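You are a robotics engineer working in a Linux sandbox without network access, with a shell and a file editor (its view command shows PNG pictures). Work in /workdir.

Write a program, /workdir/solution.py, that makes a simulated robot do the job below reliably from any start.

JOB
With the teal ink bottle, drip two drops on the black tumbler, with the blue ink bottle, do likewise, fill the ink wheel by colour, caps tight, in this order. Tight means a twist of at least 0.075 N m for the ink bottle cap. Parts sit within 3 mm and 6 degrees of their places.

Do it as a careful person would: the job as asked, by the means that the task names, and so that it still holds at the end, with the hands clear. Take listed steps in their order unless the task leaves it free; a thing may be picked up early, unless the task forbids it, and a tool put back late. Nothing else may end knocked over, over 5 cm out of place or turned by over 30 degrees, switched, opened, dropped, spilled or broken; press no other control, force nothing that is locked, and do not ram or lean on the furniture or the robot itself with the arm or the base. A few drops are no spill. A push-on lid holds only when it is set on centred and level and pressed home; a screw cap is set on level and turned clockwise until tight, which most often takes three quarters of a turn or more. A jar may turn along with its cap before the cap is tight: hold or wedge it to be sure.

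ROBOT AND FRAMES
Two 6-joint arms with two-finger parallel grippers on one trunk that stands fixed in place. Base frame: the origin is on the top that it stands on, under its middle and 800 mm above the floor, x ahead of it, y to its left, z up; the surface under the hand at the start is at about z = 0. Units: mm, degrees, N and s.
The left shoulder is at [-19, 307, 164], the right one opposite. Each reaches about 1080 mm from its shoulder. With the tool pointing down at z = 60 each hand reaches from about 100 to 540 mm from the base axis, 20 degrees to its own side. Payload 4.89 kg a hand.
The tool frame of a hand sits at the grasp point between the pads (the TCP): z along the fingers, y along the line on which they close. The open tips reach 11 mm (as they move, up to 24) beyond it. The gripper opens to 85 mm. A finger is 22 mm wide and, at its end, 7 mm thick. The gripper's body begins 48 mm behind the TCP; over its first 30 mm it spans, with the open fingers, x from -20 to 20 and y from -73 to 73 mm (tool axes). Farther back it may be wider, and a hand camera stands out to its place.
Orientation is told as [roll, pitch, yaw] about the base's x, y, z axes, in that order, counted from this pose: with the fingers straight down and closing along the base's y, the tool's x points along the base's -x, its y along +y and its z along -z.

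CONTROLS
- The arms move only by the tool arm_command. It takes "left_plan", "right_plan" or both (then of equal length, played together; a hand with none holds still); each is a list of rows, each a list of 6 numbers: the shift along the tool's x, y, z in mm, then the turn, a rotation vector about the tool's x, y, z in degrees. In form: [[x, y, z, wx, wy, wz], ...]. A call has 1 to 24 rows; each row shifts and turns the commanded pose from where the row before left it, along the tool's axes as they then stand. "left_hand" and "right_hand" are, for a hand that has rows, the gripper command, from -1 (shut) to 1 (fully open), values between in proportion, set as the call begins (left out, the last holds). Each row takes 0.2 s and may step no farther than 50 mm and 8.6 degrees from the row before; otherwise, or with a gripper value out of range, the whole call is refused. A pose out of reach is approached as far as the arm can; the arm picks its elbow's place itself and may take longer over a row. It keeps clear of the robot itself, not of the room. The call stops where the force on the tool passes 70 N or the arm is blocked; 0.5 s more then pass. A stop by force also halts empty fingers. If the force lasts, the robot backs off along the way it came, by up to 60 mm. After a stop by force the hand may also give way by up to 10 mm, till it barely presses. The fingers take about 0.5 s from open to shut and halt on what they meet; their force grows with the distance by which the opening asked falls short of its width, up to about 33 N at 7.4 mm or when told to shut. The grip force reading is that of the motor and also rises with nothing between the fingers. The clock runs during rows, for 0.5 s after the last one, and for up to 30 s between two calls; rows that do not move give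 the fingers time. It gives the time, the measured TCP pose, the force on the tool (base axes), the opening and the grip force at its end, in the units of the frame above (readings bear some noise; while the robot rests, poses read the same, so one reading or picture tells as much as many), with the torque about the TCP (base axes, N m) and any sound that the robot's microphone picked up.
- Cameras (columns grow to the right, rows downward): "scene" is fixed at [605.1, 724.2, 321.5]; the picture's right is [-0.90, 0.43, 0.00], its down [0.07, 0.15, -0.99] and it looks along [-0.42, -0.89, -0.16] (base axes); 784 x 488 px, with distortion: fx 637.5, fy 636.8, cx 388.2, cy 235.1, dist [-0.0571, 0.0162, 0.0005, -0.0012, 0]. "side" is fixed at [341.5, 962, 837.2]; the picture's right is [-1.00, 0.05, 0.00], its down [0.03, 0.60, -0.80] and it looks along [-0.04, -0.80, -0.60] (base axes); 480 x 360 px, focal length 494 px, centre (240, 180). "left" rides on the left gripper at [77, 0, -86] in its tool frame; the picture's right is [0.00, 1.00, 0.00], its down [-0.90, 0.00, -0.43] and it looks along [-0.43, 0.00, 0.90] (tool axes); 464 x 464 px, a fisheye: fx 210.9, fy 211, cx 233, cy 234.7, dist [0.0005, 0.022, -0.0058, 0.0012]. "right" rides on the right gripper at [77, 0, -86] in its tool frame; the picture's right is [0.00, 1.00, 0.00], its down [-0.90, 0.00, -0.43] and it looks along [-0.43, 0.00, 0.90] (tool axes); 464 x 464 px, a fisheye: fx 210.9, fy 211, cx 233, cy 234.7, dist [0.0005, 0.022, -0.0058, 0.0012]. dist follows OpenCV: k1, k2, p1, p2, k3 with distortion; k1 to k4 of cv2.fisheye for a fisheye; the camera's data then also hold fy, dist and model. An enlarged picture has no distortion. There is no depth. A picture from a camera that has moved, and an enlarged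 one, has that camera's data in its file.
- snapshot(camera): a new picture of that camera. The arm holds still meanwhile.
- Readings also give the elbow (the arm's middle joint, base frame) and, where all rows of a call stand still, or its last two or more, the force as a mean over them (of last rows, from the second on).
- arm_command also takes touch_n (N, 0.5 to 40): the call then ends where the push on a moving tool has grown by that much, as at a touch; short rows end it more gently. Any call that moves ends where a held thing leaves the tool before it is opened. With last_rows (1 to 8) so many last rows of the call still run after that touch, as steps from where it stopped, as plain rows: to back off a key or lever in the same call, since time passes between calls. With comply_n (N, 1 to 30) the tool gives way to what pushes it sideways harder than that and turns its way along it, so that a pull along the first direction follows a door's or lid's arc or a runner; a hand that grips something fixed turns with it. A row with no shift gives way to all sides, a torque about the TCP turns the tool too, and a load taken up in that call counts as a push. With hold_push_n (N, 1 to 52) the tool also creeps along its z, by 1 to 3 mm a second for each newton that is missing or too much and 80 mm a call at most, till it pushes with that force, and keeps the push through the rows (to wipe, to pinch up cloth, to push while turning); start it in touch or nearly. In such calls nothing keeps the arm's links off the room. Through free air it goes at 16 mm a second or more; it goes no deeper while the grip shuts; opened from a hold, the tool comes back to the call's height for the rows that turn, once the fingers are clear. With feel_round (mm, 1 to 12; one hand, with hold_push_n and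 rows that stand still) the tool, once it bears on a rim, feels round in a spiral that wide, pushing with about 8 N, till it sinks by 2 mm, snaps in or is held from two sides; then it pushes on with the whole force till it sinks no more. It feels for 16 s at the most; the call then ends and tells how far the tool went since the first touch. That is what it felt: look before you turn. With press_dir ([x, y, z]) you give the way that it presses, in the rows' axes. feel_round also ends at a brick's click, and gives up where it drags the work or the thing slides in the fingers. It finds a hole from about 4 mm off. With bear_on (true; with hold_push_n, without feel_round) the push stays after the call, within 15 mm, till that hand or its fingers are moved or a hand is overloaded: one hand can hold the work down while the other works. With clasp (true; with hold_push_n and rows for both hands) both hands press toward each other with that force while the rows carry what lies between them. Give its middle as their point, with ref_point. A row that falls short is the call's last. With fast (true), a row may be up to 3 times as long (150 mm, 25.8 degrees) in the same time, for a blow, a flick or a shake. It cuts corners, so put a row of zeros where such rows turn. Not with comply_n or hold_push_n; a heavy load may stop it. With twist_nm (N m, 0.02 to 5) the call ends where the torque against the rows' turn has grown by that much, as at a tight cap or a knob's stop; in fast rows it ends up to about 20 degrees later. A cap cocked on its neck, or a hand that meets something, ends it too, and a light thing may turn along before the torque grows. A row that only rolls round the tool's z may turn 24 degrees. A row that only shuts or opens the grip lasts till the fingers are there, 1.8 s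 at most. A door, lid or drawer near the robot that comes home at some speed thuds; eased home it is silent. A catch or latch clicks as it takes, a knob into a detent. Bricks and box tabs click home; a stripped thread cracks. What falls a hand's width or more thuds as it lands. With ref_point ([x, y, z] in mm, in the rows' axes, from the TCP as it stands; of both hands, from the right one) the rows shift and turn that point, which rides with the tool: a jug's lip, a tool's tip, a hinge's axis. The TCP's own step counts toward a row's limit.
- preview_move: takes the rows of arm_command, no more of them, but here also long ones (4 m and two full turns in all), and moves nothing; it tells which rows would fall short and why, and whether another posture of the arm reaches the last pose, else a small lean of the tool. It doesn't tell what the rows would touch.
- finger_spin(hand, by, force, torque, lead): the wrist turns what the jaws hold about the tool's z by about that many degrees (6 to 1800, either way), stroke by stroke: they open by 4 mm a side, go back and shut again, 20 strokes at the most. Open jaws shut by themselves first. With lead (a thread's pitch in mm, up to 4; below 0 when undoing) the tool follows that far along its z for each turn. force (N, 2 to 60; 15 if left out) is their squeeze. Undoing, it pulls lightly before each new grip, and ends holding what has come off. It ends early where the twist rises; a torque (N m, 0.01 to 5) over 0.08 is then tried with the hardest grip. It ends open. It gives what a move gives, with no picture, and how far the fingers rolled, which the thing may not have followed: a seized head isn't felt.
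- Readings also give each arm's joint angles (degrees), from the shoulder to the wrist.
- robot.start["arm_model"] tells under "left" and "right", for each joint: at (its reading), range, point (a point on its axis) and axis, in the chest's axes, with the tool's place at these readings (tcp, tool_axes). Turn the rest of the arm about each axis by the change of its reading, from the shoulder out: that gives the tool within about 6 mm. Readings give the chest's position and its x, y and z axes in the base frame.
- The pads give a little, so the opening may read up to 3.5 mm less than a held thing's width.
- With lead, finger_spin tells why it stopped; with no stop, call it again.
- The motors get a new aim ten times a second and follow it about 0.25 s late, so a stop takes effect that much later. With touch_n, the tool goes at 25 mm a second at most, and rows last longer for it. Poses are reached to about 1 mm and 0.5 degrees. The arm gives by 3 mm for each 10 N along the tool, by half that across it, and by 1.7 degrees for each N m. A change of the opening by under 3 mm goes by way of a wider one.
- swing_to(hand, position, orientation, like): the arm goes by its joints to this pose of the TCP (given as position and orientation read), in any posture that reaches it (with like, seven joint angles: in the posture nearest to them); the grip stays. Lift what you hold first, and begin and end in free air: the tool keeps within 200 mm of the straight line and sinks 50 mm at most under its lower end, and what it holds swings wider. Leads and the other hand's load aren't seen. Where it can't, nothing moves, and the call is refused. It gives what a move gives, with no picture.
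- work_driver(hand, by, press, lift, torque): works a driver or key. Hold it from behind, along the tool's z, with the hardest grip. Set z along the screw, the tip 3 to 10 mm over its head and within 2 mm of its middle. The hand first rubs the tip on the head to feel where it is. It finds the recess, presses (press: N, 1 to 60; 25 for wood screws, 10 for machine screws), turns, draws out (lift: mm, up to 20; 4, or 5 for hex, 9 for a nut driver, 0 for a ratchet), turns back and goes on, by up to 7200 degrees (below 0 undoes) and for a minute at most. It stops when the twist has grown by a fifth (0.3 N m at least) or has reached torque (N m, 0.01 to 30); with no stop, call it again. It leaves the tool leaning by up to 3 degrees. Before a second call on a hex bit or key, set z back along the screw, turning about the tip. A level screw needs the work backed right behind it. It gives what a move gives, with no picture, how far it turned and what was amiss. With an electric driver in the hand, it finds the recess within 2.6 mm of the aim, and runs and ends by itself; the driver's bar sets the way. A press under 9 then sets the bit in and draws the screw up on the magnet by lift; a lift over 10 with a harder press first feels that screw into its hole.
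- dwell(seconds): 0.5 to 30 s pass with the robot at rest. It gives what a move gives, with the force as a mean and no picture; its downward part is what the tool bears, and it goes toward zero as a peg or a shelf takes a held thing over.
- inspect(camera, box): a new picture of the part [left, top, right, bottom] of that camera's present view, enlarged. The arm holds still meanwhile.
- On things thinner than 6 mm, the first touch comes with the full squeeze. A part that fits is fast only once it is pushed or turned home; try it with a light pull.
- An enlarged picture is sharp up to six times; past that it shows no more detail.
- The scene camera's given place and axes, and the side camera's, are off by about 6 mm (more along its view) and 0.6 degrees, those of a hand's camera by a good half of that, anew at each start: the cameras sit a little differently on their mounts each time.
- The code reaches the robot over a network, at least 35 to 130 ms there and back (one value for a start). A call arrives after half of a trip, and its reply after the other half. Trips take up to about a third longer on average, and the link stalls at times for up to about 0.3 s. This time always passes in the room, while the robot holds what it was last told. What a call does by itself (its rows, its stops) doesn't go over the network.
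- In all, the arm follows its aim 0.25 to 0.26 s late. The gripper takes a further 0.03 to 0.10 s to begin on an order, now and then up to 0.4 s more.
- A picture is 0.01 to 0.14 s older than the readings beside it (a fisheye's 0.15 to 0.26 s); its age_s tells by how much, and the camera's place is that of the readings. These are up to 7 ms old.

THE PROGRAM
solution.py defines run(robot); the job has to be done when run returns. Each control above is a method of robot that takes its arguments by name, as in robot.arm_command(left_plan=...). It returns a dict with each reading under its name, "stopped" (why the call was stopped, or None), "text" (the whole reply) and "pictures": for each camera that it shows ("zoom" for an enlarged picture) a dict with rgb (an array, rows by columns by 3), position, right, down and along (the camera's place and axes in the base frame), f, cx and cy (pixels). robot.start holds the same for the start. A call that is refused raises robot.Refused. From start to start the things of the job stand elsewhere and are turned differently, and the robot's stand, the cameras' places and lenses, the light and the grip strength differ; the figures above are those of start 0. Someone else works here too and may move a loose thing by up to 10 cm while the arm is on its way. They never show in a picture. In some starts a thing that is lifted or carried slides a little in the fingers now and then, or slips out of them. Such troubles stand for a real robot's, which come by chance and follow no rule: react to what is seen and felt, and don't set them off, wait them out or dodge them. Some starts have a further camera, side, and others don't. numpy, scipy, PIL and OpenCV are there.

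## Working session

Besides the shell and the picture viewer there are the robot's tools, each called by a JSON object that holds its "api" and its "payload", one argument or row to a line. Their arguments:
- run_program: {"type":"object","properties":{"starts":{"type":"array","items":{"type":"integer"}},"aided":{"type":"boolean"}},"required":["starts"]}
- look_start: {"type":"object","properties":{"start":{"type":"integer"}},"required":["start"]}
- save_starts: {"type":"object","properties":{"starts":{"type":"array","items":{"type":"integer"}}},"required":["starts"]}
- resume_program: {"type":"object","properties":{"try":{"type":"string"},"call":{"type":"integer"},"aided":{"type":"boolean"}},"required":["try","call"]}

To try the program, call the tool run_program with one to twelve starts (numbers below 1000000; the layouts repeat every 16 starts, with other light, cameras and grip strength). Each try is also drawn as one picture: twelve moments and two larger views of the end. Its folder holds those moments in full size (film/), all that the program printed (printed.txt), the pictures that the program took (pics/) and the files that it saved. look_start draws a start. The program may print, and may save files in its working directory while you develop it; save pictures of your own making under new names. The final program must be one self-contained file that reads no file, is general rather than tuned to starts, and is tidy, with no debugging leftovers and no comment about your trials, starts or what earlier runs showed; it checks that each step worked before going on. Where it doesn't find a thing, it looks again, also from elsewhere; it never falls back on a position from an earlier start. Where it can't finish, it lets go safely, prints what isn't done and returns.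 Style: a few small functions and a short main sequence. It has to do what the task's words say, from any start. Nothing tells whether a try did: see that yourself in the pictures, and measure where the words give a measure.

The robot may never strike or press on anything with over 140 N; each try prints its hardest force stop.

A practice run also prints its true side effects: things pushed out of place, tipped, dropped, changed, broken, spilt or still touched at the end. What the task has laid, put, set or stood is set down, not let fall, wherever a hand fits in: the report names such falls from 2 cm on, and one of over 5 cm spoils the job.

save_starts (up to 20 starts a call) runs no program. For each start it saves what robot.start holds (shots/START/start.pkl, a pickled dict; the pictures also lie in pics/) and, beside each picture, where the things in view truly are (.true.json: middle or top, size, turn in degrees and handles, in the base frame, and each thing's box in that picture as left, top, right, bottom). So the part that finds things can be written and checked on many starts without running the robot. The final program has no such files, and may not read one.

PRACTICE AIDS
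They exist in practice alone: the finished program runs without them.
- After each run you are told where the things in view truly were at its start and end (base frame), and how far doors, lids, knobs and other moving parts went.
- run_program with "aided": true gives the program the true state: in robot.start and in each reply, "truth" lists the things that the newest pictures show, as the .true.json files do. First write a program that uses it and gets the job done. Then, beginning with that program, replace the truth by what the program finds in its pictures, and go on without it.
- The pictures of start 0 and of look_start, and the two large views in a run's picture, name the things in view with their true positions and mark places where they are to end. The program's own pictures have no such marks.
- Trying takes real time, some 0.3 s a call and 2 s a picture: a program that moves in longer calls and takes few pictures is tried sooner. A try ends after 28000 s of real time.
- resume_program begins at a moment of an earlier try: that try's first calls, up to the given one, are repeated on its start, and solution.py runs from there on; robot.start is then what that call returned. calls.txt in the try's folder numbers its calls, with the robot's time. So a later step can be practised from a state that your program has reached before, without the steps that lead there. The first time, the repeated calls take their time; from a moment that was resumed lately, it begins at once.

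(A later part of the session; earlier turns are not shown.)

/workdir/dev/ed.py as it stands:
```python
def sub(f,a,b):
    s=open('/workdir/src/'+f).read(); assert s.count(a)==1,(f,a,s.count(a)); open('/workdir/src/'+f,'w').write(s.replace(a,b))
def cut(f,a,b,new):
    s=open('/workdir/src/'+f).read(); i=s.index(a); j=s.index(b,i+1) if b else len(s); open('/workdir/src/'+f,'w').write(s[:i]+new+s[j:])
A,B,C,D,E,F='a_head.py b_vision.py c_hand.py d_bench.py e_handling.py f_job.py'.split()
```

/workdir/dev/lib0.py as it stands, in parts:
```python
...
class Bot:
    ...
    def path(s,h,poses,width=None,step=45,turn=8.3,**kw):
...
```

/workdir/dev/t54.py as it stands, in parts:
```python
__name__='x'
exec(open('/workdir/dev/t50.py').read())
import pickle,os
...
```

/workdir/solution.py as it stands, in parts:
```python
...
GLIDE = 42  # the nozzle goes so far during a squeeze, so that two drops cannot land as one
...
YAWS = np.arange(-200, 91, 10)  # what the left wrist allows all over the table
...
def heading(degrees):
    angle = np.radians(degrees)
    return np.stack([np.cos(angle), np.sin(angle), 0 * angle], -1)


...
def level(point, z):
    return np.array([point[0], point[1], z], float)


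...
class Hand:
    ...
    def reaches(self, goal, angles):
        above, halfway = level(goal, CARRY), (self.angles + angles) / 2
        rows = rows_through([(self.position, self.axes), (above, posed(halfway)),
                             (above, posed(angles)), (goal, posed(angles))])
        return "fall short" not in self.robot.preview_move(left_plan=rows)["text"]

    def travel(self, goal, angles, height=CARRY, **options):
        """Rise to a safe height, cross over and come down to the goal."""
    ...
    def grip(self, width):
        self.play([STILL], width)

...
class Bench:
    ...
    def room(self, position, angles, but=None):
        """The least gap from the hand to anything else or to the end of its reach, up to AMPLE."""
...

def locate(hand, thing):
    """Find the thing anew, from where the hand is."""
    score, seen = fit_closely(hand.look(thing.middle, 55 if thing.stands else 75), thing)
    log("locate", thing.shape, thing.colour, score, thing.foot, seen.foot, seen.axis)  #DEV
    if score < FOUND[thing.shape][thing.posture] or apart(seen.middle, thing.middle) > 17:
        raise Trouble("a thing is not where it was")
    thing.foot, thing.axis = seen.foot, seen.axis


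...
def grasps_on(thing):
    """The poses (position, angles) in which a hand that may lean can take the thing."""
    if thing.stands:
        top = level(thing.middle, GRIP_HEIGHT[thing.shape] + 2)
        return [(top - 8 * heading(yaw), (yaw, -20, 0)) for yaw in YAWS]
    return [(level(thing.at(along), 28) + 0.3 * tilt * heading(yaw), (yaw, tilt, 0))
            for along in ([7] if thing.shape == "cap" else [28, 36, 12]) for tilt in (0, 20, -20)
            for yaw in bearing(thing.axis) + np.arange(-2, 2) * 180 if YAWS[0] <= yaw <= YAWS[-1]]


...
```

```bash
cd /workdir && cat src/f_*.py
```

```text
# ---------------------------------------------------------------- the steps of the job

def hold_gently(hand):
    """Close on a bottle's body hard enough to lift it and no harder; return the opening asked."""
    opening = 26
    for _ in range(8):
        with suppress(Trouble):  # fingers that bounce are reported as losing their hold
            hand.grip(opening)
        if hand.squeeze < 2.9:
            opening -= 0.4
        elif hand.squeeze > 5.5:
            opening += 0.3
            hand.grip(34)
        else:
            return opening
    raise Trouble("the fingers find no gentle hold")


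def squeeze_drops(hand, ink, top, opening):
    """Squeeze little by little till ink shows; return the number of drops and the opening asked."""
    end, before = hand.position, tint(hand.glance(), top, ink)
    for opening in np.arange(opening - 0.4, 15, -0.4):
        hand.shift(end - GLIDE * heading(hand.angles[0] + 90))
        hand.shift(end, stride=GLIDE / 2.5, width=opening)
        count = new_blots(before, tint(hand.glance(), top, ink))
        log("drops", count, hand.squeeze)  #DEV
        if count:
            return count, opening
    raise Trouble("no drop has come")


def take_from_side(hand, bench, bottle):
    """Stand a bottle in a cleared place and lift it by its body; return the opening asked."""
    spot, reach = level(bench.tumbler[0], 0) + [-165, -20, 0], level(5 * heading(AISLE), 32)
    for other in list(bench.things):
        if other is not bottle and gap(spot + reach, SIDEWAYS, other.balls) < 0.7 * AMPLE:
            pick(hand, bench, other)
            set_aside(hand, bench, DOWNWARD)
    pick(hand, bench, bottle)
    bottle = set_down(hand, bench, spot, DOWNWARD)
    approach(hand, bottle, AISLE, 46)
    hand.move((level(bottle.foot + reach, 125), SIDEWAYS))
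    straddle(hand, bottle, bottle.foot + reach)
    opening = hold_gently(hand)
    lift(hand, bench, bottle)
    return opening


def drip(hand, bench, ink):
    """Turn the bottle over the tumbler and squeeze out its drops, each on a place of its own."""
    opening = take_from_side(hand, bench, bench.bottle(ink))
    near, far = bench.tumbler
    yaw = bearing(far - near) - 90
    upright, over = (yaw, 70, 0), (yaw, 70, 168)
    while bench.drops.count(ink) < DROPS:
        place = len(INKS) * bench.drops.count(ink) + INKS.index(ink)
        top = near + (68 + GLIDE * place) * heading(yaw + 90) + TUMBLER_RADIUS * UP
        goal = top + level(17 * heading(yaw), 55) - posed(over) @ hand.held.at(hand.held.length)
        if not hand.angles[2]:
            hand.travel(goal + 30 * UP, upright)
        hand.move((goal, over), (goal, over), stride=20)
        count, opening = squeeze_drops(hand, ink, top, opening)
        bench.drops += [ink] * count
    hand.move((hand.position + 30 * UP, upright))
    set_aside(hand, bench, SIDEWAYS)


def seat(hand, bench, colour):
    """Stand a bottle in the well of its colour."""
    pick(hand, bench, bench.bottle(colour))
    locate_wheel(hand, bench)
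    well = bench.well(colour)
    yaw = bench.roomy_yaw(well + GRIP_HEIGHT["capped"] * UP, hand.angles[0])
    short = lower(hand, well, (yaw, 0, 0), 30, force=9)
    log("seat", colour, short)  #DEV
    if short > 9 and short - feel_round(hand) > 9:
        raise Trouble(f"the {colour} bottle does not go into its well")
    bench.seated[colour] = replace(hand.held, foot=well, axis=UP)
    hand.release()


def feel_round(hand):
    """Search for the opening under the held thing; tell how far it has sunk."""
    height = hand.position[2]
    hand.play([STILL] * 2, hold_push_n=8, feel_round=3.5)
    return height - hand.position[2]


def set_cap(hand, bench, colour):
    """Set a loose cap on a bottle in the wheel and start its thread."""
    caps = [thing for thing in bench.things if thing.shape == "cap"]
    if not caps:
        raise Trouble("no loose cap is in sight")
    pick(hand, bench, caps[0])
    locate_wheel(hand, bench)
    neck = bench.well(colour) + CAP_SEAT * UP
    for poke in range(20):
        short = lower(hand, neck + 0.7 * spiral(poke), (YAWS[-1], 0, 0), 40)
        log("cap", colour, short)  #DEV
        past_tip = short < COLLAR
        if short < 6 or (past_tip and short - feel_round(hand) < 8):
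            break
    else:
        raise Trouble("the cap does not go on its neck")
    hand.held, bench.seated[colour].shape = None, "capped"
    bench.uncapped.remove(colour)
    turn(hand, 230, hold_push_n=10)
    hand.release()


def turn(hand, degrees, **options):
    """Turn clockwise about the tool's axis; tell whether the twist asked for was met."""
    yaw = hand.angles[0] - degrees / 2
    try:
        return hand.play([STILL] * 4 + [[0, 0, 0, 0, 0, degrees / 20]] * 20, **options)
    finally:
        hand.angles = np.array([yaw + wrap(hand.reading["left_orientation"][2] - yaw), 0, 0])


def tighten(hand, bench, colour):
    """Bear down on the cap's collar, so that the bottle cannot turn along, and twist the cap."""
    home = bench.well(colour) + (CAP_SEAT + COLLAR + FINGERTIPS) * UP
    for _ in range(4):
        hand.travel(home + 28 * UP, (YAWS[-1], 0, 0), home[2] + 28, width=24)
        hand.settle(home + 9 * UP)
        hand.grip(15)
        if not hand.sink(home[2] - 6) or hand.position[2] > home[2] + 6:
            raise Trouble(f"the cap of the {colour} bottle is not where it should be")
        hand.grip(0)
        hand.play([STILL] * 3, hold_push_n=40, bear_on=True)
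        met = turn(hand, 160, hold_push_n=40, twist_nm=0.13)
        log("tight", colour, met, hand.position[2] - home[2])  #DEV
        down = hand.position[2] < home[2] + 2
        hand.shift(hand.position + 3 * UP, width=24)
        if met and down:
            bench.tight.add(colour)
            return
    raise Trouble(f"the cap of the {colour} bottle does not get tight")


def work(hand, bench):
    """Do what is left of the job."""
    for ink in INKS:
        if bench.drops.count(ink) < DROPS:
            drip(hand, bench, ink)
    for bottle in sorted(bench.things, key=lambda thing: (not thing.stands, -thing.foot[1])):
        if bottle.colour in COLOURS:
            seat(hand, bench, bottle.colour)
    if len(bench.seated) < len(COLOURS):
        raise Trouble("a bottle is not in sight")
    while bench.uncapped:
        set_cap(hand, bench, bench.uncapped[0])
    locate_wheel(hand, bench)
    for colour in COLOURS:
        if colour not in bench.tight:
            tighten(hand, bench, colour)
    hand.rise()


def undone(bench):
    return ([f"just {DROPS} drops of {ink} ink" for ink in INKS if bench.drops.count(ink) != DROPS]
            + [f"seating the {colour} bottle" for colour in COLOURS if colour not in bench.seated]
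            + [f"tightening the {colour} cap" for colour in COLOURS if colour not in bench.tight])


def run(robot):
    robot = Spy(robot)  #DEV
    hand, bench = Hand(robot), Bench(robot.start)
    for attempt in range(ATTEMPTS):
        try:
            if bench.wheel is None:
                hand.travel(np.array([400, 0, 300]), (0, 0, 0), 300)
                park_right_arm(robot)
            survey(hand, bench, 10 * spiral(attempt))
            work(hand, bench)
            break
        except (Trouble, robot.Refused) as trouble:
            print("Trouble:", trouble)
            log("TROUBLE", trouble)  #DEV
            for _ in range(3):
                with suppress(Trouble, robot.Refused):
                    let_go(hand, bench)
                    break
    print("Not done: " + ", ".join(undone(bench)) if undone(bench) else "Done.")
```

```bash
cd /workdir && cat src/a_*.py src/c_*.py src/d_*.py
```

```text
"""Drip teal and blue ink on the tumbler, fill the ink wheel by colour and screw the caps tight.

The left arm does the work and its hand camera does the looking; the right arm is folded away.
Units are mm, degrees, N and s, in the base frame.
"""
import time
from contextlib import suppress
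from dataclasses import dataclass, replace
from functools import partial

import cv2
import numpy as np
from numpy.linalg import norm
from scipy import ndimage
from scipy.optimize import least_squares, linear_sum_assignment
from scipy.spatial.transform import Rotation

UP = np.array([0.0, 0.0, 1.0])
STILL = [0.0] * 6

HUES = dict(gold=37, red=358, orange=19, yellow=47, green=120, teal=180, blue=226, purple=266,
            pink=333)
SHADES = [*HUES, "white"]
COLOURS = SHADES[1:]  # gold has no well
INKS, DROPS = ("teal", "blue"), 2
ATTEMPTS = 10
ATTEMPTS = 4  #DEV

# Things are stacks of cones: (height, radius, height, radius, grey level).
CAP_SEAT, COLLAR = 56, 13.5
CAP = [(0, 10.6, COLLAR, 10.6, 95), (COLLAR, 6.4, 33.7, 4.9, 55), (34, 3.9, 34, 3.9, 95)]
BODY = [(0, 14.2, 43, 14.2, 230), (43, 14.2, 54, 9, 230), (2, 13.5, 26, 13.5, 170),
        (26, 13.5, 26, 13.5, 120)]
SHAPES = {
    "cap": CAP,
    "capped": BODY + [(a + CAP_SEAT, ra, b + CAP_SEAT, rb, grey) for a, ra, b, rb, grey in CAP],
    "open": BODY + [(54, 8.5, 65, 7.3, 250), (68, 2.8, 78, 2.6, 60), (78, 2.6, 86, 1.6, 60)],
}
# The shares of its outline that show a thing to be there, from afar and from near, by its posture.
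SPOTTED = {"cap": (0.58, 0.48, 0.5), "capped": (0.46, 0.36), "open": (0.4, 0.32)}
FOUND = {"cap": (0.42, 0.32, 0.48), "capped": (0.32, 0.24), "open": (0.32, 0.27)}
LYING, UPRIGHT, UPTURNED = 0, 1, -1
GRIP_HEIGHT = {"cap": 26, "capped": 76, "open": 79}  # of the tool, in a grasp from above
TUMBLER_RADIUS = 37.5
GLIDE = 42  # the nozzle goes so far during a squeeze, so that two drops cannot land as one
WHEEL_RADIUS, WELL_CIRCLE, WELL_RIM, WELL_FLOOR = 76, 57, 26, 12

# The hand as balls (x, y, z, radius) in its tool frame: fingers, camera, body and wrist.
HAND = np.array([(0, side * y, z, radius) for side in (-1, 1)
                 for y, z, radius in ((20, 8, 11), (30, -20, 16), (40, -45, 18), (45, -70, 20))]
                + [(0, 0, 0, 18), (77, 0, -86, 28), (0, 0, -110, 42), (0, 0, -175, 45),
                   (0, 0, -242, 60)])
TRUNK = [(-20, 0, 1000, 40), (35, 0, 75, 50)]
CAMERA_OFFSET, FINGERTIPS = 77, 24
AMPLE = 10  # as a gap between the hand and other things
PICTURE_AGE = 0.3  # for so long a picture may still show the arm on its way
AISLE = -20  # the yaw at which a low hand fits between the tumbler and the wheel
DOWNWARD, SIDEWAYS = (AISLE, 0, 0), (AISLE, 70, 0)
CARRY = 190  # at this height of the tool a held bottle clears the others
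REACH = 885  # of the left wrist from the arm's base, seen from above
YAWS = np.arange(-200, 91, 10)  # what the left wrist allows all over the table
STATIONS = [((300, 120, 260), 0), ((260, -110, 230), 0), ((260, -330, 230), 30),
            ((370, -320, 230), -180), ((370, -100, 230), -180), ((370, 120, 260), -180)]


class Trouble(Exception):
    """A step went wrong; it may be tried again after a new look at the table."""


@dataclass(eq=False)
class Thing:
    """A bottle or a loose cap: the middle of its underside and the direction of its axis."""
    shape: str
    foot: np.ndarray
    axis: np.ndarray
    colour: str = None
    shades: np.ndarray = None  # how well each of SHADES suits it

    @property
    def radius(self):
        return SHAPES[self.shape][0][1]

    @property
    def length(self):
        return SHAPES[self.shape][-1][2]

    @property
    def posture(self):
        return round(self.axis[2])

    @property
    def stands(self):
        return self.posture != LYING

    @property
    def middle(self):
        return self.at(self.length / 2)

    @property
    def balls(self):
        return np.array([[*self.at(height), radius] for part in SHAPES[self.shape]
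                         for height, radius in (part[:2], part[2:4])])

    def at(self, height):
        return self.foot + height * self.axis

    def overlaps(self, other):
        return apart(self.balls[:, None], other.balls).min() < 20


def resting(shape, point, axis=UP):
    """A thing on the table, with its middle above the point."""
    thing = Thing(shape, point, axis)
    height = thing.length / 2 if thing.stands else thing.radius
    return replace(thing, foot=level(point, height) - axis * thing.length / 2)


def shape_of(colour):
    return "open" if colour in INKS else "capped"


# ---------------------------------------------------------------- geometry

def heading(degrees):
    angle = np.radians(degrees)
    return np.stack([np.cos(angle), np.sin(angle), 0 * angle], -1)


def bearing(vector):
    return np.degrees(np.arctan2(vector[1], vector[0]))


def wrap(degrees):
    return (degrees + 180) % 360 - 180


def level(point, z):
    return np.array([point[0], point[1], z], float)


def apart(a, b):
    """Distance seen from above."""
    return norm(np.subtract(a, b)[..., :2], axis=-1)


def tool_axes(orientation, roll=0):
    """The tool's axes as columns, for an orientation as read and a further roll about its z."""
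    turn = Rotation.from_euler("xyz", orientation, degrees=True)
    return (turn * Rotation.from_euler("YZ", [180, roll], degrees=True)).as_matrix()


def posed(angles):
    yaw, tilt, roll = angles
    return tool_axes([0, tilt, yaw], roll)


def gap(position, angles, balls):
    """The least gap between the hand and balls (x, y, z, radius) that it comes down by."""
    parts = position + HAND[:, :3] @ posed(angles).T
    above = np.clip(parts[:, 2:] - balls[:, 2], 0, None)
    return (np.hypot(apart(parts[:, None], balls[:, :3]), above) - HAND[:, 3:] - balls[:, 3]).min()


def grid(centre, half, step):
    """A level square of points; rows run along x and columns along y."""
    n = round(half / step)
    x, y = np.mgrid[-n:n + 1, -n:n + 1] * step
    return np.dstack([x, y, 0 * x]) + centre


def spiral(index):
    """Points that cover more and more of the plane round the origin, about 1.8 apart."""
    return np.sqrt(index) * heading(137.5 * index)


def rows_through(poses):
    """The rows of arm_command that lead through a list of (position, axes)."""
    return [[*map(float, a.T @ (q - p)),
             *map(float, Rotation.from_matrix(a.T @ b).as_rotvec(degrees=True))]
            for (p, a), (q, b) in zip(poses, poses[1:])]




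# ---------------------------------------------------------------- the arms

class Hand:
    """The left hand and its camera. A pose is a position and the angles (yaw, tilt, roll)."""

    def __init__(self, robot):
        self.robot, self.reading = robot, robot.start
        self.angles = np.array([robot.start["left_orientation"][2], 0.0, 0.0])
        self.held, self.held_width = None, 0  # the held thing is told in the tool frame
        self.mount = np.zeros(6)
        self.lens = robot.start["pictures"]["left"]
        self.lens_pose = self.position, self.axes

    @property
    def position(self):
        return np.array(self.reading["left_position"], float)

    @property
    def axes(self):
        return tool_axes(self.reading["left_orientation"])

    @property
    def width(self):
        return self.reading["left_width"]

    @property
    def squeeze(self):
        return self.reading["left_grip_force"]

    @property
    def slipped(self):
        return self.held and (self.width < self.held_width - 3 or self.squeeze < 1)

    def play(self, rows, width=None, **options):
        """Run rows; tell whether a touch or twist that was asked for ended them."""
        if width is not None:
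            options["left_hand"] = float(np.clip(width / 42.5 - 1, -1, 1))
        for first in range(0, len(rows), 24):
            self.reading = self.robot.arm_command(left_plan=rows[first:first + 24], **options)
            stop = self.reading["stopped"]
            if stop and "asked" not in stop and "feel_round" not in options:
                raise Trouble(stop)
            if self.slipped:
                raise Trouble("a thing has slipped in the fingers")
            if stop:
                return True
        return False

    def move(self, *legs, stride=45, **options):
        """Go through legs of (position, angles) in straight lines, resting at each corner."""
        path = [(self.position, self.angles)]
        for goal, goal_angles in legs:
            start, angles = path[-1]
            turn = np.subtract(goal_angles, angles)
            count = int(max(norm(goal - start) / stride, abs(turn).sum() / 7.5)) + 1
            path += [(start + share * (goal - start), angles + share * turn)
                     for share in [*np.arange(1, count + 1) / count, 1]]
        poses = [(self.position, self.axes)] + [(point, posed(angles)) for point, angles in path]
        try:
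            self.play(rows_through(poses), **options)
        finally:
            self.angles = min((angles for _, angles in path[::-1]),
                              key=lambda angles: round(10 * norm(posed(angles) - self.axes)))

    def reaches(self, goal, angles):
        above, halfway = level(goal, CARRY), (self.angles + angles) / 2
        rows = rows_through([(self.position, self.axes), (above, posed(halfway)),
                             (above, posed(angles)), (goal, posed(angles))])
        return "fall short" not in self.robot.preview_move(left_plan=rows)["text"]

    def travel(self, goal, angles, height=CARRY, **options):
        """Rise to a safe height, cross over and come down to the goal."""
        if apart(goal, self.position) < 10 and np.allclose(angles, self.angles, atol=2):
            height = goal[2]
        legs = [(level(goal, max(height, goal[2])), angles)]
        if self.position[2] < height - 3:
            legs.insert(0, (level(self.position, height), self.angles))
        if goal[2] < height:
            legs.append((goal, angles))
        self.move(*legs, **options)

    def shift(self, goal, stride=25, **options):
        """Go straight to the goal without turning."""
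        count = int(norm(goal - self.position) / stride) + 2
        poses = [(point, self.axes) for point in np.linspace(self.position, goal, count)]
        return self.play(rows_through(poses) + [STILL], **options)

    def settle(self, goal):
        for _ in range(2):
            if apart(goal, self.position) > 0.7 or abs(goal[2] - self.position[2]) > 3:
                self.shift(goal)

    def sink(self, z, force=3):
        """Go straight down; tell whether something was touched on the way."""
        return self.shift(level(self.position, z), stride=5, touch_n=force)

    def rise(self, z=CARRY):
        if self.position[2] < z - 3:
            self.shift(level(self.position, z))

    def grip(self, width):
        self.play([STILL], width)

    def hold(self, thing):
        """Note how a thing lies in the fingers, which have centred it between them."""
        foot = (thing.foot - self.position) @ self.axes * [1, 0, 1]
        self.held = replace(thing, foot=foot, axis=thing.axis @ self.axes)
        self.held_width = self.width

    def release(self, play=7):
        self.held = None
        self.grip(self.width + play)

    def glance(self):
        time.sleep(PICTURE_AGE)
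        picture = self.robot.snapshot(camera="left")["pictures"]["left"]
        return View(balanced(picture), self.mount)

    def look(self, point, half):
        """An enlarged picture of what lies within half mm of the point."""
        position, axes = self.lens_pose
        lens = View(self.lens, self.mount)
        point = position + axes @ self.axes.T @ (point - self.position)
        size = half * self.lens["f"] / norm(point - lens.eye)
        middle = np.clip(lens.pixel(point), size, len(self.lens["rgb"]) - size)
        box = [int(edge) for edge in (*(middle - size), *(middle + size))]
        time.sleep(PICTURE_AGE)
        picture = self.robot.inspect(camera="left", box=box)["pictures"]["zoom"]
        return View(balanced(picture), self.mount)


def right_pose(start, joints):
    """The right tool's position and axes for these joint angles, in the chest's axes."""
    model = start["arm_model"]["right"]
    position, axes = np.array(model["tcp"], float), np.array(model["tool_axes"], float).T
    for j in reversed(range(len(joints))):
        turn = Rotation.from_rotvec(np.multiply(model["axis"][j], joints[j] - model["at"][j]),
                                    degrees=True).as_matrix()
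        position, axes = turn @ (position - model["point"][j]) + model["point"][j], turn @ axes
    return position, axes


def park_right_arm(robot):
    """Fold the right arm away; its shoulder turns off the table before its upper arm moves."""
    joints = [np.array(robot.dwell(seconds=0.5)["right_joint angles"], float)]
    turned = [max(joints[0][0], 0), *joints[0][1:]]
    for goal in (turned, [10, -40, 0, 70, 30, 90, 0], [60, -45, 0, 70, 25, 90, 0]):
        joints += list(np.linspace(joints[-1], goal, int(abs(goal - joints[-1]).max() / 3) + 2)[1:])
    rows = rows_through([right_pose(robot.start, angles) for angles in joints])
    for first in range(0, len(rows), 24):
        if robot.arm_command(right_plan=rows[first:first + 24])["stopped"]:
            raise Trouble("the right arm was stopped")


# ---------------------------------------------------------------- the table

class Bench:
    """What is known of the table, and of the work done on it."""

    def __init__(self, start):
        bases = [start["arm_model"][side]["point"][0] for side in ("left", "right")]
        self.left_base, self.right_base = np.array(bases)
        self.fixtures = TRUNK + [(x, y, 160, 95) for x, y, _ in bases]
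        self.things, self.seated, self.drops, self.tight = [], {}, [], set()
        self.uncapped = list(INKS)
        self.wheel = self.wells = self.tumbler = None

    def bottle(self, colour):
        for thing in self.things:
            if thing.colour == colour:
                return thing
        raise Trouble(f"the {colour} bottle is not in sight")

    def well(self, colour):
        return level(rim_centres(self.wheel)[self.wells[COLOURS.index(colour)]], WELL_FLOOR)

    def workable(self, point):
        return (apart(point, self.wheel) > WHEEL_RADIUS and point[0] < self.wheel[0] + 110
                and apart(point, self.left_base) < REACH + 60)

    def awkward(self, point):
        return apart(point, self.right_base) < 145 or apart(point, self.left_base) > REACH

    def room(self, position, angles, but=None):
        """The least gap from the hand to anything else or to the end of its reach, up to AMPLE."""
        things = [*self.things, *self.seated.values()]
        others = [thing.balls for thing in things if thing is not but]
        wells = [[x, y, 8, 19] for x, y, _ in rim_centres(self.wheel)]
        wrist = position + posed(angles) @ HAND[-1, :3]
        return min(gap(position, angles, np.vstack([self.fixtures, wells, *others])),
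                   REACH + AMPLE - apart(wrist, self.left_base), AMPLE)

    def roomy_yaw(self, position, near, but=None):
        """The yaw that gives an upright hand most room, and of those the nearest to a given one."""
        return max(sorted(YAWS, key=lambda yaw: abs(yaw - near)),
                   key=lambda yaw: self.room(position, (yaw, 0, 0), but))

    def free_spot(self, *grasps):
        """A place off the tumbler's parchment with room for each grasp (offset, angles)."""
        first = level(self.tumbler[0], 0) + [-220, 55, 0]
        spots = sorted(grid(first, 140, 10)[14:21].reshape(-1, 3), key=partial(apart, first))
        return max(spots, key=lambda spot: min(self.room(spot + offset, angles)
                                               for offset, angles in grasps))


def hover(hand, point, yaw):
    """Bring the camera straight above the point."""
    hand.travel(level(point, CARRY + 10) + CAMERA_OFFSET * heading(yaw), (yaw, 0, 0))


def calibrate(hand, bench):
    """Learn how the camera sits on the hand by looking at the wheel from all sides."""
    views = []
    for yaw, offset in ((-180, (0, 60, 160)), (-90, (-60, 0, 240)), (0, (0, 60, 160)),
                        (90, (-60, 0, 160))):
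        hand.travel(level(bench.wheel, 0) + offset, (yaw, 0, 0), 160 if views else CARRY)
        views.append(hand.look(level(bench.wheel, WELL_RIM), 95))
    hand.mount, bench.wheel = fit_mount(views, bench.wheel)
    shares = rim_colours(View(views[-1].picture, hand.mount), bench.wheel)
    bench.wells = linear_sum_assignment(shares.T, maximize=True)[1]


def locate_wheel(hand, bench):
    """Find the wheel's pose anew from above."""
    hover(hand, bench.wheel, hand.angles[0])
    view = hand.look(level(bench.wheel, WELL_RIM), 105)
    score, rough = rough_wheel([view], bench.wheel, 24)
    if score < 0.15:
        raise Trouble("the wheel is not where it was")
    pose = exact_wheel(view, rough)
    shares = rim_colours(view, pose)
    notches = np.argmax([np.roll(shares, -n, 0)[bench.wells].trace() for n in range(len(shares))])
    bench.wheel = pose + [0, 0, notches * 360 / len(shares)]
    for colour, bottle in bench.seated.items():
        bottle.foot = bench.well(colour)
    log("wheel", score, bench.wheel, seen_rims(view, pose, 3)[1])  #DEV


def examine(hand, guess):
    """Look down on what may be a thing; return it, a bottle with its shades, or else None."""
    hover(hand, guess.middle, 70)
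    view = hand.look(guess.middle, 38 if guess.stands else 80)
    score, thing = fit_closely(view, guess)
    if guess.shape != "cap":
        colour = SHADES[ink_shades(view, thing).argmax()]
        score, thing = fit_closely(view, replace(guess, shape=shape_of(colour)))
        thing.shades = ink_shades(view, thing)
    log("colour", guess.foot, score, thing.foot, thing.shades, thing.shape, thing.axis)  #DEV
    return thing if score > FOUND[thing.shape][thing.posture] else None


def identify(hand, guesses, known, colours, cap_count):
    """Examine the guesses, but for known bottles, till all these colours and caps are seen."""
    bottles, caps = [], []
    for guess in guesses:
        unseen = colours - {SHADES[bottle.shades.argmax()] for bottle in bottles}
        kind, lack = (caps, len(caps) < cap_count) if guess.shape == "cap" else (bottles, unseen)
        if lack and not any(map(guess.overlaps, caps + bottles)):
            twins = [old for old in known if old.shape == guess.shape
                     and norm(old.balls - guess.balls, axis=1).max() < 6]
            thing = replace(twins[0], colour=None) if twins else examine(hand, guess)
            if thing and not any(map(thing.overlaps, caps + bottles)):
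                kind.append(thing)
    suits = np.reshape([bottle.shades * 0.98 ** rank for rank, bottle in enumerate(bottles)],
                       (-1, len(SHADES))) * [shade in colours for shade in SHADES]
    for i, j in zip(*linear_sum_assignment(suits, maximize=True)):
        if suits[i, j] > 0.25:
            bottles[i].colour, bottles[i].shape = SHADES[j], shape_of(SHADES[j])
    return caps + bottles


def survey(hand, bench, offset):
    """Look the whole table over from two sides."""
    views = []
    for position, yaw in STATIONS:
        hand.travel(position + offset, (yaw, 0, 0), width=85)
        views.append(hand.glance())
    score, wheel = rough_wheel(views, np.array([350, -150, 0]), 350)
    log("survey wheel", score, wheel)  #DEV
    if score < 0.15:
        raise Trouble("the wheel is not in sight")
    bench.wheel = wheel
    if bench.tumbler is None:
        calibrate(hand, bench)
        views = [View(view.picture, hand.mount) for view in views]
        near, far = bench.tumbler = sorted(find_tumbler(views), key=partial(apart, bench.wheel))
        bench.fixtures += [[*point, TUMBLER_RADIUS] for point in np.linspace(near, far, 10)[1:]]
        log("tumbler", near, far)  #DEV
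    else:
        locate_wheel(hand, bench)
    complete = {*bench.seated, *(thing.colour for thing in bench.things)} >= {*COLOURS}
    colours = {*SHADES} - {*bench.seated}
    guesses = guess_things(views, {"cap", *map(shape_of, colours)}, bench.workable)
    bench.things = identify(hand, guesses, bench.things if complete else [], colours,
                            len(bench.uncapped))
```

```bash
cd /workdir && cat src/b_*.py; cat dev/build.sh dev/sm.sh dev/x4.py; cat dev/x9.py
```

```text
# ---------------------------------------------------------------- pictures

class View:
    """A picture of the hand camera, whose pose is corrected by the error of its mount."""

    def __init__(self, picture, mount):
        axes = np.array([picture["right"], picture["down"], picture["along"]], float).T
        self.picture = picture
        self.eye = picture["position"] + axes @ mount[:3]
        self.axes = axes @ Rotation.from_rotvec(mount[3:], degrees=True).as_matrix()

    def pixel(self, points):
        lens = self.picture
        x, y, z = np.moveaxis((points - self.eye) @ self.axes, -1, 0)
        scale = 1 / np.maximum(z, 1e-3)
        if lens.get("model") == "fisheye":
            off_axis = np.hypot(x, y) + 1e-9
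            angle = np.arctan2(off_axis, z)
            scale = angle * np.polyval([*lens["dist"][::-1], 1], angle ** 2) / off_axis
        return np.stack([lens["cx"] + lens["f"] * x * scale,
                         lens["cy"] + lens.get("fy", lens["f"]) * y * scale], -1)

    def colours(self, points):
        """What is seen at a two-dimensional array of points; the table is about (1, 1, 1)."""
        where = (self.pixel(points) - 0.5).astype(np.float32)
        return cv2.remap(self.picture["rgb"], where, None, cv2.INTER_LINEAR,
                         borderMode=cv2.BORDER_REPLICATE)

    def cast(self, points, z):
        """Where the lines of sight through the points meet the height z."""
        rays = points - self.eye
        return self.eye + rays * (z - self.eye[2]) / rays[..., 2:]


def balanced(picture):
    """The picture with its colours divided by that of its bright, grey parts."""
    rgb = np.asarray(picture["rgb"], np.float32)
    grey = rgb.min(2)
    table = np.median(rgb[grey >= 0.7 * np.percentile(grey, 90)], 0)
    return dict(picture, rgb=rgb / np.maximum(table, 1))


def edges(image, faint, blur=0.7):
    """Gradients of about unit length, and shorter where they are faint."""
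    slope = np.dstack(np.gradient(cv2.GaussianBlur(image.astype(np.float32), (0, 0), blur)))
    return slope / np.sqrt((slope ** 2).sum(2, keepdims=True) + faint ** 2)


def agreement(seen, drawn):
    """For each shift of the drawn edges, the share of them that is seen."""
    return cv2.matchTemplate(seen, drawn, cv2.TM_CCORR) / norm(drawn, axis=2).sum()


def peak(scores, step):
    """The best of a square of scores, and its shift from the middle."""
    inner = scores[1:-1, 1:-1]
    i, j = np.add(np.unravel_index(inner.argmax(), inner.shape), 1)
    fine = [np.clip((c - a) / (4 * b - 2 * a - 2 * c + 1e-9), -1, 1)
            for a, b, c in (scores[i - 1:i + 2, j], scores[i, j - 1:j + 2])]
    return float(scores[i, j]), level((np.add([i, j], fine) - len(scores) // 2) * step, 0)


def best(scored):
    return max(scored, key=lambda entry: entry[0])


def shades(rgb):
    """For each pixel, how well each of SHADES suits it."""
    hue, saturation, value = np.dsplit(cv2.cvtColor(rgb, cv2.COLOR_RGB2HSV), 3)
    vivid = np.clip(5 * saturation - 1, 0, 1) * (saturation * value > 0.08)
    return np.dstack([vivid * np.exp(-(wrap(hue - list(HUES.values())) / 12) ** 2),
                      (saturation < 0.15) & (value > 0.75)])


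# ---------------------------------------------------------------- bottles and caps in pictures

def likeness(view, thing, reach, step):
    """How well the thing's outline fits the view, for each shift of it within reach."""
    across = np.cross(thing.axis, [1, 0, 0] if thing.stands else UP)
    rim = heading(np.arange(0, 360, 12))[:, :2] @ [across, np.cross(thing.axis, across)]
    parts = SHAPES[thing.shape][::-1 if thing.posture == UPTURNED else 1]
    outlines = [view.cast(np.r_[thing.at(a) + ra * rim, thing.at(b) + rb * rim],
                          thing.at(thing.length - 15)[2]) for a, ra, b, rb, _ in parts]
    low, high = np.min(outlines, (0, 1)), np.max(outlines, (0, 1))
    middle, n = (low + high) / 2, int((high - low).max() / 2 / step) + 5
    sketch = np.full((2 * n + 1, 2 * n + 1), 255, np.uint8)
    for outline, part in zip(outlines, parts):
        corners = np.int32(((outline - middle)[:, 1::-1] / step + n) * 16 + 0.5)
        cv2.fillConvexPoly(sketch, cv2.convexHull(corners), part[4], cv2.LINE_AA, 4)
    seen = view.colours(grid(middle, (n + round(reach / step)) * step, step)).mean(2)
    drawn = edges(np.log(np.float32(sketch)), 0.8)
    return agreement(edges(seen, 0.055 if step < 1 else 0.03), drawn)


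def fit_thing(views, thing, reach, step, turns=()):
    """The score and the pose of the best fit near a guess; a lying thing is also turned."""
    fits = []
    for turn in [0] if thing.stands else turns:
        axis = thing.axis if thing.stands else heading(bearing(thing.axis) + turn)
        guess = resting(thing.shape, thing.middle, axis)
        score, shift = peak(np.mean([likeness(v, guess, reach, step) for v in views], 0), step)
        fits.append((score, replace(guess, foot=guess.foot + shift)))
    return best(fits)


def fit_closely(view, thing):
    """The score and the exact pose of a thing in an enlarged picture."""
    if thing.stands:
        return fit_thing([view], thing, 18, 0.4)
    _, rough = fit_thing([view], thing, 25, 1.25, range(0, 360, 6))
    return fit_thing([view], rough, 5, 0.4, range(-8, 9, 2))


def nearest_views(views, point):
    """The views from nearby, but for those with the point in a lower corner, behind a finger."""
    nearest = sorted(views, key=lambda view: apart(view.eye, point))[:4]
    rays = [(level(point, 40) - view.eye) @ view.axes for view in nearest]
    clear = [view for view, (x, y, z) in zip(nearest, rays) if abs(x) < 0.3 * z or y < 0.14 * z]
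    return clear if len(clear) > 1 else nearest


def standing_guesses(views, shapes):
    """(score, thing) for whatever on the table looks like a standing bottle or cap."""
    xs, ys, half, step = range(90, 600, 60), range(-510, 200, 60), 30, 1.25

    def tile(shape, foot):
        return np.mean([likeness(view, Thing(shape, foot, UP), half, step)[:-1, :-1]
                        for view in nearest_views(views, foot)], 0)

    guesses = []
    for shape in shapes:
        scores = np.block([[tile(shape, level((x, y), 0)) for y in ys] for x in xs])
        for cell in np.argwhere((scores == ndimage.maximum_filter(scores, 25)) & (scores > 0.2)):
            foot = level(cell * step + [xs[0] - half, ys[0] - half], 0)
            guesses.append((scores[tuple(cell)], Thing(shape, foot, UP)))
    return guesses


def merit(guess):
    score, thing = guess
    return score - SPOTTED[thing.shape][thing.posture]


def guess_things(views, shapes, possible):
    """What may be on the table, likeliest first; a doubtful standing thing may be a fallen one."""
    guesses = [guess for guess in standing_guesses(views, shapes) if possible(guess[1].foot)]
    distinct = []
    for guess in sorted(guesses, key=merit, reverse=True):
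        if not any(guess[1].overlaps(other) for _, other in distinct):
            distinct.append(guess)
    for _, hint in [guess for guess in distinct if merit(guess) < 0.15][:14]:
        for shape, axis in [("cap", -UP)] + [(shape, heading(0)) for shape in shapes]:
            fallen = resting(shape, hint.foot, axis)
            guesses.append(fit_thing(nearest_views(views, hint.foot), fallen, fallen.length / 2,
                                     1.25, range(0, 360, 15)))
    for g in sorted(guesses, key=merit, reverse=True)[:45]: log("guess", merit(g), g[1].shape, g[1].foot, g[1].axis)  #DEV
    return [guess[1] for guess in sorted(guesses, key=merit, reverse=True)
            if merit(guess) > -0.1 and possible(guess[1].middle)]


def ink_shades(view, bottle):
    """How well each of SHADES suits a bottle seen from straight above; no colour means white."""
    if bottle.stands:  # the ink and the stained shoulder show round the cap
        radii = np.arange(10.7, 14.3, 0.3)[:, None, None]
        points = bottle.at(50) + radii * heading(np.arange(0, 360, 3))
    else:
        along, across = np.mgrid[1:54:0.5, -13:13.1:0.5][..., None]
        points = bottle.at(along) + across * np.cross(bottle.axis, UP)
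    shares = np.append(shades(view.colours(points)).mean((0, 1))[:-1], 0.01)
    return shares / shares.max()


# ---------------------------------------------------------------- wheel and tumbler in pictures

def rim_centres(pose):
    """The middles of the wells' rims, for a wheel at (x, y, turn)."""
    turns = pose[2] + np.arange(len(COLOURS)) * 360 / len(COLOURS)
    return level(pose, WELL_RIM) + WELL_CIRCLE * heading(turns)


def rim_edges(view, centre, half, step):
    chroma = np.ptp(view.colours(grid(level(centre, WELL_RIM), half, step)), axis=2)
    return edges(np.log(chroma + 0.17), 0.05 + 0.05 * step, 1.2)


def rim_sketch(centres, half, step):
    radius = apart(grid(0, half, step)[:, :, None], centres).min(2)
    outer, inner = (np.clip((edge - radius) / step + 0.5, 0, 1) for edge in (18.6, 16))
    return edges(outer - 0.4 * inner, 5)


def rough_wheel(views, near, reach):
    """The score and the pose (x, y, turn) of the wheel, in the view that shows it best."""
    sketches = {turn: rim_sketch(rim_centres([0, 0, turn]), 81, 1.5) for turn in range(0, 40, 2)}
    fits = []
    for view in views:
        seen = rim_edges(view, near, 81 + reach, 1.5)
        for turn, sketch in sketches.items():
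            score, shift = peak(agreement(seen, sketch), 1.5)
            fits.append((score, level(near + shift, turn)))
    return best(fits)


def seen_rims(view, pose, reach):
    """Where each rim is seen, and a weight that is zero for a hidden one."""
    sketch, centres = rim_sketch(np.zeros((1, 3)), 21, 0.3), rim_centres(pose)
    scores, shifts = zip(*(peak(agreement(rim_edges(view, centre, 21 + reach, 0.3), sketch), 0.3)
                           for centre in centres))
    return centres + shifts, np.clip(np.array(scores) - 0.25, 0, None) * 2


def exact_wheel(view, rough):
    rims, weights = seen_rims(view, rough, 3)
    if np.count_nonzero(weights) < 3:
        raise Trouble("too little of the wheel is in sight")
    return least_squares(lambda pose: ((rim_centres(pose) - rims).T * weights).ravel(), rough,
                         loss="soft_l1", f_scale=0.1).x


def rim_colours(view, pose):
    """The share of each well's rim (rows) that has each of COLOURS (columns)."""
    points = rim_centres(pose)[:, None] + 17.2 * heading(np.arange(0, 360, 5))
    return shades(view.colours(points)).mean(1)[:, 1:]


def fit_mount(views, pose):
    """The camera's error on its mount and the wheel's pose that make all views agree."""
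    sights = []
    for view in views:
        rims, weights = seen_rims(view, level(rough_wheel([view], pose, 30)[1], pose[2]), 6)
        sights.append((view.picture, (rims - view.eye) @ view.axes, weights))

    def misses(x):
        errors = [x[3:6] * 0.2]
        for picture, rays, weights in sights:
            view = View(picture, x[:6])
            rims = view.cast(view.eye + rays @ view.axes.T, WELL_RIM)
            errors.append(((rims - rim_centres(x[6:])).T[:2] * weights).ravel())
        return np.concatenate(errors)

    fit = least_squares(misses, np.r_[np.zeros(6), pose], loss="soft_l1", f_scale=0.2)
    log("mount", fit.x, fit.fun.std(), [w.sum() for *_, w in sights])  #DEV
    if fit.fun.std() > 0.4 or min(np.count_nonzero(weights) for *_, weights in sights) < 6:
        raise Trouble("the views of the wheel do not agree")
    return fit.x[:6], fit.x[6:]


def find_tumbler(views):
    """The two ends of the tumbler's axis: where the views agree on the widest dark bar."""
    bars = []
    for z in range(56, 140, 4):
        layer = grid([350, 50, z], 400, 2)[100:-100]
        dark = np.sort([view.colours(layer).min(2) for view in views], 0)[-2] < 0.35
        dark = ndimage.binary_opening(ndimage.binary_closing(dark, iterations=3), iterations=8)
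        labels, count = ndimage.label(dark)
        for patch in (layer[labels == i + 1] for i in range(count)):
            spread, axes = np.linalg.eigh(np.cov(patch.T))
            width, length = np.sqrt(12 * spread[1:])
            if abs(width / 2 - TUMBLER_RADIUS) < 8 and 170 < length < 260:
                ends = patch.mean(0) + np.outer([-1, 1], length / 2 * axes[:, 2])
                bars.append((len(patch), ends))
    if not bars:
        raise Trouble("the tumbler is not in sight")
    return best(bars)[1]


def tint(view, top, ink):
    """How much the tumbler shows the ink, on the strip under a glide that ends above top."""
    x, y = np.mgrid[-10:27:0.5, -GLIDE - 12:14:0.5]
    points = top + np.dstack([x, y, np.sqrt(TUMBLER_RADIUS ** 2 - x ** 2) - TUMBLER_RADIUS])
    red, green, blue = np.moveaxis(cv2.GaussianBlur(view.colours(points), (0, 0), 2), 2, 0)
    lacking = red if ink == "teal" else green
    return (blue - lacking) / (blue + lacking + 0.1)


def new_blots(before, after):
    """The number of drops that have landed between two tints, by how far the new ink extends."""
    fresh = (after - ndimage.maximum_filter(before, 5)).max(0) > 0.13
    columns = np.flatnonzero(ndimage.binary_opening(fresh, iterations=3))
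    log("blot", (after - ndimage.maximum_filter(before, 5)).max(), "".join("#" if f else "." for f in fresh[::2]))  #DEV
    return 1 + int(np.ptp(columns) > 38) if len(columns) else 0
#!/bin/bash
cd /workdir
if [ "$1" = final ]; then cat src/*.py | grep -v '#DEV' > solution.py; else cat src/*.py dev/wrap.py "$@" > solution.py; fi
python3 -c "import ast;ast.parse(open('/workdir/solution.py').read())"; date
#!/bin/bash
# summary of runs
for d in /workdir/runs/$1; do echo "== $(basename $d) $(grep -o ' t [0-9.]*' $d/log.txt | tail -1)"; awk '/^  #/{n=$1} /^drops/{printf "%s%s ",($2==1?"*":$2==2?"**":""),$3} /^blot/{if($2>0.08&&$2<0.25)printf "(%s)",$2} /^seat/{printf "%s:%.0f ",substr($2,1,2),$3} /^cap /{printf "CAP%s:%.0f ",substr($2,1,1),$3} /^tight/{printf "T%s%s:%.0f ",substr($2,1,2),($3=="True"?"":"!"),$4} /^TROUBLE/{printf "\n   %s %s\n",n,substr($0,9,70)} /^check/{printf "%s ",$3} END{print ""}' $d/log.txt; done
def setup(robot):
    robot = Spy(robot)
    st = dict(robot.dwell(seconds=0.5)); st['pictures'] = robot.snapshot(camera='left')['pictures']
    robot.start = st
    return robot, Hand(robot)
def force(hand, n=3):
    return np.mean([hand.robot.dwell(seconds=0.5)['left_grip_force'] for _ in range(n)])
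def top_of(hand): return np.array([350, hand.position[1] + 11, 133.5])
import re
def run(robot):
    raw = robot
    robot, hand = setup(robot)
    hand.angles = np.array([70., 0, 0]); print(hand.position, hand.width, hand.reading['right_joint angles'])
    seen = {}
    def test(foot, tilt, yaw):
        goal = level(foot, 78) + 0.4 * tilt * heading(yaw); angles = (yaw, tilt, 0)
        above, halfway = level(goal, CARRY), (hand.angles + angles) / 2
        t = raw.preview_move(left_plan=rows_through([(hand.position, hand.axes), (above, posed(halfway)), (above, posed(angles)), (goal, posed(angles))]))['text']
        seen.setdefault(re.sub(r'[-\d.]+', '', t)[:150], t[:330])
        return '.' if 'fall short' in t else '#'
    for width in (85, 35):
        hand.grip(width); hand.grip(width)
        for foot in [(175.7, -394.3), (165, -400)]:
            for tilt in (0, -20, 20, -35, 35):
                print(width, foot, '%3d' % tilt, ''.join(test(foot, tilt, yaw) for yaw in YAWS))
    for t in list(seen.values())[:5]: print(t)
```

```bash
cd /workdir && cp -r src src_054 && cat > /tmp/e1.py <<'EOF'
import sys; sys.path.insert(0,'/workdir/dev')
from ed import *
sub(E,'''        return [(top - 8 * heading(yaw), (yaw, -20, 0)) for yaw in YAWS]
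''','''        return [(top - 8 * heading(yaw), (yaw, -20, 0))
                for yaw in sorted(YAWS, key=lambda yaw: abs(yaw - CORNER))]
''')
sub(E,'''    locate(hand, thing)
    for grasp, angles in sorted(grasps_on(thing), key=lambda pose: -bench.room(*pose, thing)):
        if hand.reaches(grasp, angles):
            opening = 35 if thing.stands else 2 * thing.radius + 12
            hand.travel(level(grasp, 135), angles, width=opening)
''','''    locate(hand, thing)
    hand.grip(35 if thing.stands else 2 * thing.radius + 12)  # the reach depends on the opening
    for grasp, angles in sorted(grasps_on(thing), key=lambda pose: -bench.room(*pose, thing)):
        if hand.reaches(grasp, angles):
            hand.travel(level(grasp, 135), angles)
''')
sub(A,'''DOWNWARD, SIDEWAYS =''','''CORNER = -150  # the yaw at which a leaning hand fits best beside the folded right arm
DOWNWARD, SIDEWAYS =''')
sub(F,'(68 + GLIDE * place)','(73 + GLIDE * place)')
sub(F,'level(17 * heading(yaw), 55)','level(19 * heading(yaw), 60)')
EOF
python3 /tmp/e1.py && python3 dev/mock.py | tail -5; dev/build.sh final; awk 'length>100' solution.py; python3 dev/unused.py; cat dev/t54.py; cat dev/t49.py
```

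```text
Trouble: force
Trouble: force
Trouble: force
Not done: just 2 drops of blue ink, seating the red bottle, seating the orange bottle, seating the yellow bottle, seating the green bottle, seating the teal bottle, seating the blue bottle, seating the purple bottle, seating the pink bottle, seating the white bottle, tightening the red cap, tightening the orange cap, tightening the yellow cap, tightening the green cap, tightening the teal cap, tightening the blue cap, tightening the purple cap, tightening the pink cap, tightening the white cap
164.80000000000007 79
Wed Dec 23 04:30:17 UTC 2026
unused def run
unused def __init__
unused def __init__
unused def __init__
110 functions; longest [(18, 'identify'), (18, 'tighten'), (19, 'fit_mount'), (19, 'set_cap'), (22, 'survey')]
__name__='x'
exec(open('/workdir/dev/t50.py').read())
import pickle,os
def log(*a): pass
def info(d):
  if not os.path.exists(d+'/cal.pkl'):
    mount,wheel,sv=recal(d); near,far=sorted(find_tumbler([View(v.picture,mount) for v in sv]),key=lambda p:p[1]); pickle.dump((mount,near,far),open(d+'/cal.pkl','wb'))
  mount,near,far=pickle.load(open(d+'/cal.pkl','rb')); groups=[]
  for f in pics(d,'left'):
    p=load(f)
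    if p['along'][2]<-0.85 and p['position'][2]>280: continue
    v=View(balanced(p),mount)
    if not groups or norm(groups[-1][-1].eye-v.eye)>15: groups.append([])
    groups[-1].append(v)
  return near,far,groups
def runs(): return sorted(sum([glob.glob('runs/'+a) for a in sys.argv[1:]],[]),key=lambda d:int(d.split('start')[1]))
if 't54' in sys.argv[0]:
 for d in runs():
  near,far,groups=info(d); dy=50*(int(d.split('start')[1])%16 in (0,5)); o=[]
  for k,g in enumerate(groups):
    x,y=np.mgrid[-16:30:0.5,-58:20:0.5]; y=y+g[0].eye[1]-5; P=np.dstack([350+x,y,96+np.sqrt(37.5**2-x**2)])
    def T(v):
      r,gr,b=np.moveaxis(cv2.GaussianBlur(v.colours(P),(0,0),2),2,0); l=r if k<2 else gr; return (b-l)/(b+l+0.1)
    D=T(g[-1])-ndimage.maximum_filter(T(g[0]),5); m=D>0.6*D.max()
    o.append('%5.1f %5.0f (%.2f)'%(x[m].mean(),y[m].mean()-dy,D.max()))
  print(d[14:].rjust(4),' |'.join(o),g[0].eye.round(0)[[0,2]])
exec(open('/workdir/dev/off.py').read())
# the tumbler's surface unrolled in its own frame, from all pictures taken while dripping
out=[]
for d in sorted(sum([glob.glob('runs/'+a) for a in sys.argv[1:]],[]),key=lambda d:int(d.split('start')[1])):
  T={int(l.split()[0]):float(l.split()[1]) for l in open(d+'/calls.txt')}
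  snaps=[int(l.split()[0]) for l in open(d+'/calls.txt') if 'snapshot' in l]
  files=sorted([f for f in glob.glob(d+'/pics/*left.png') if '/000_' not in f],key=lambda f:int(f.split('/')[-1].split('_')[0]))
  dy=50*(int(d.split('start')[1])%16 in (0,5)); groups=[]
  for f,c in zip(files,snaps):
    p=load(f)
    if p['along'][2]<-0.85 and p['position'][2]>280: continue
    v=View(balanced(p),np.zeros(6))
    if not groups or norm(groups[-1][-1][0].eye-v.eye)>15: groups.append([])
    groups[-1].append((v,T[c]))
  ims=[]
  for g in groups:
    s,y=np.mgrid[-12:28:0.7,25:250:0.7]; a=s/TUMBLER_RADIUS
    P=np.dstack([350+TUMBLER_RADIUS*np.sin(a),y+dy,96+TUMBLER_RADIUS*np.cos(a)])
    C=np.array([v.colours(P) for v,t in g]); k=cv2.GaussianBlur(np.moveaxis(C[...,2]-C[...,0],0,2).copy(),(0,0),1).reshape(*s.shape,-1).argmax(2)
    im=np.take_along_axis(C,k[None,...,None],0)[0]
    im=np.uint8(np.clip(im**0.6*255,0,255))[:,:,::-1].copy(); im[-1]=255
    last=np.uint8((k==len(g)-1)&((C[-1,...,2]-C[-1,...,0])-(C[0,...,2]-C[0,...,0])>0.08))
    cv2.drawContours(im,cv2.findContours(cv2.dilate(cv2.erode(last,np.ones((5,5))),np.ones((11,11))),0,1)[0],-1,(0,255,255),1)
    cv2.putText(im,'%s n=%d'%(d[14:],len(g)),(250,12),0,0.4,(0,0,255)); ims.append(im)
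  out.append(np.vstack(ims)); print(d,len(files),len(snaps),[len(g) for g in groups])
h=max(map(len,out)); out=[np.pad(c,((0,h-len(c)+8),(0,6),(0,0))) for c in out]; out+=[out[0]*0]*(-len(out)%4)
cv2.imwrite('view/a.png',np.vstack([np.hstack(out[i:i+4]) for i in range(0,len(out),4)]))
```

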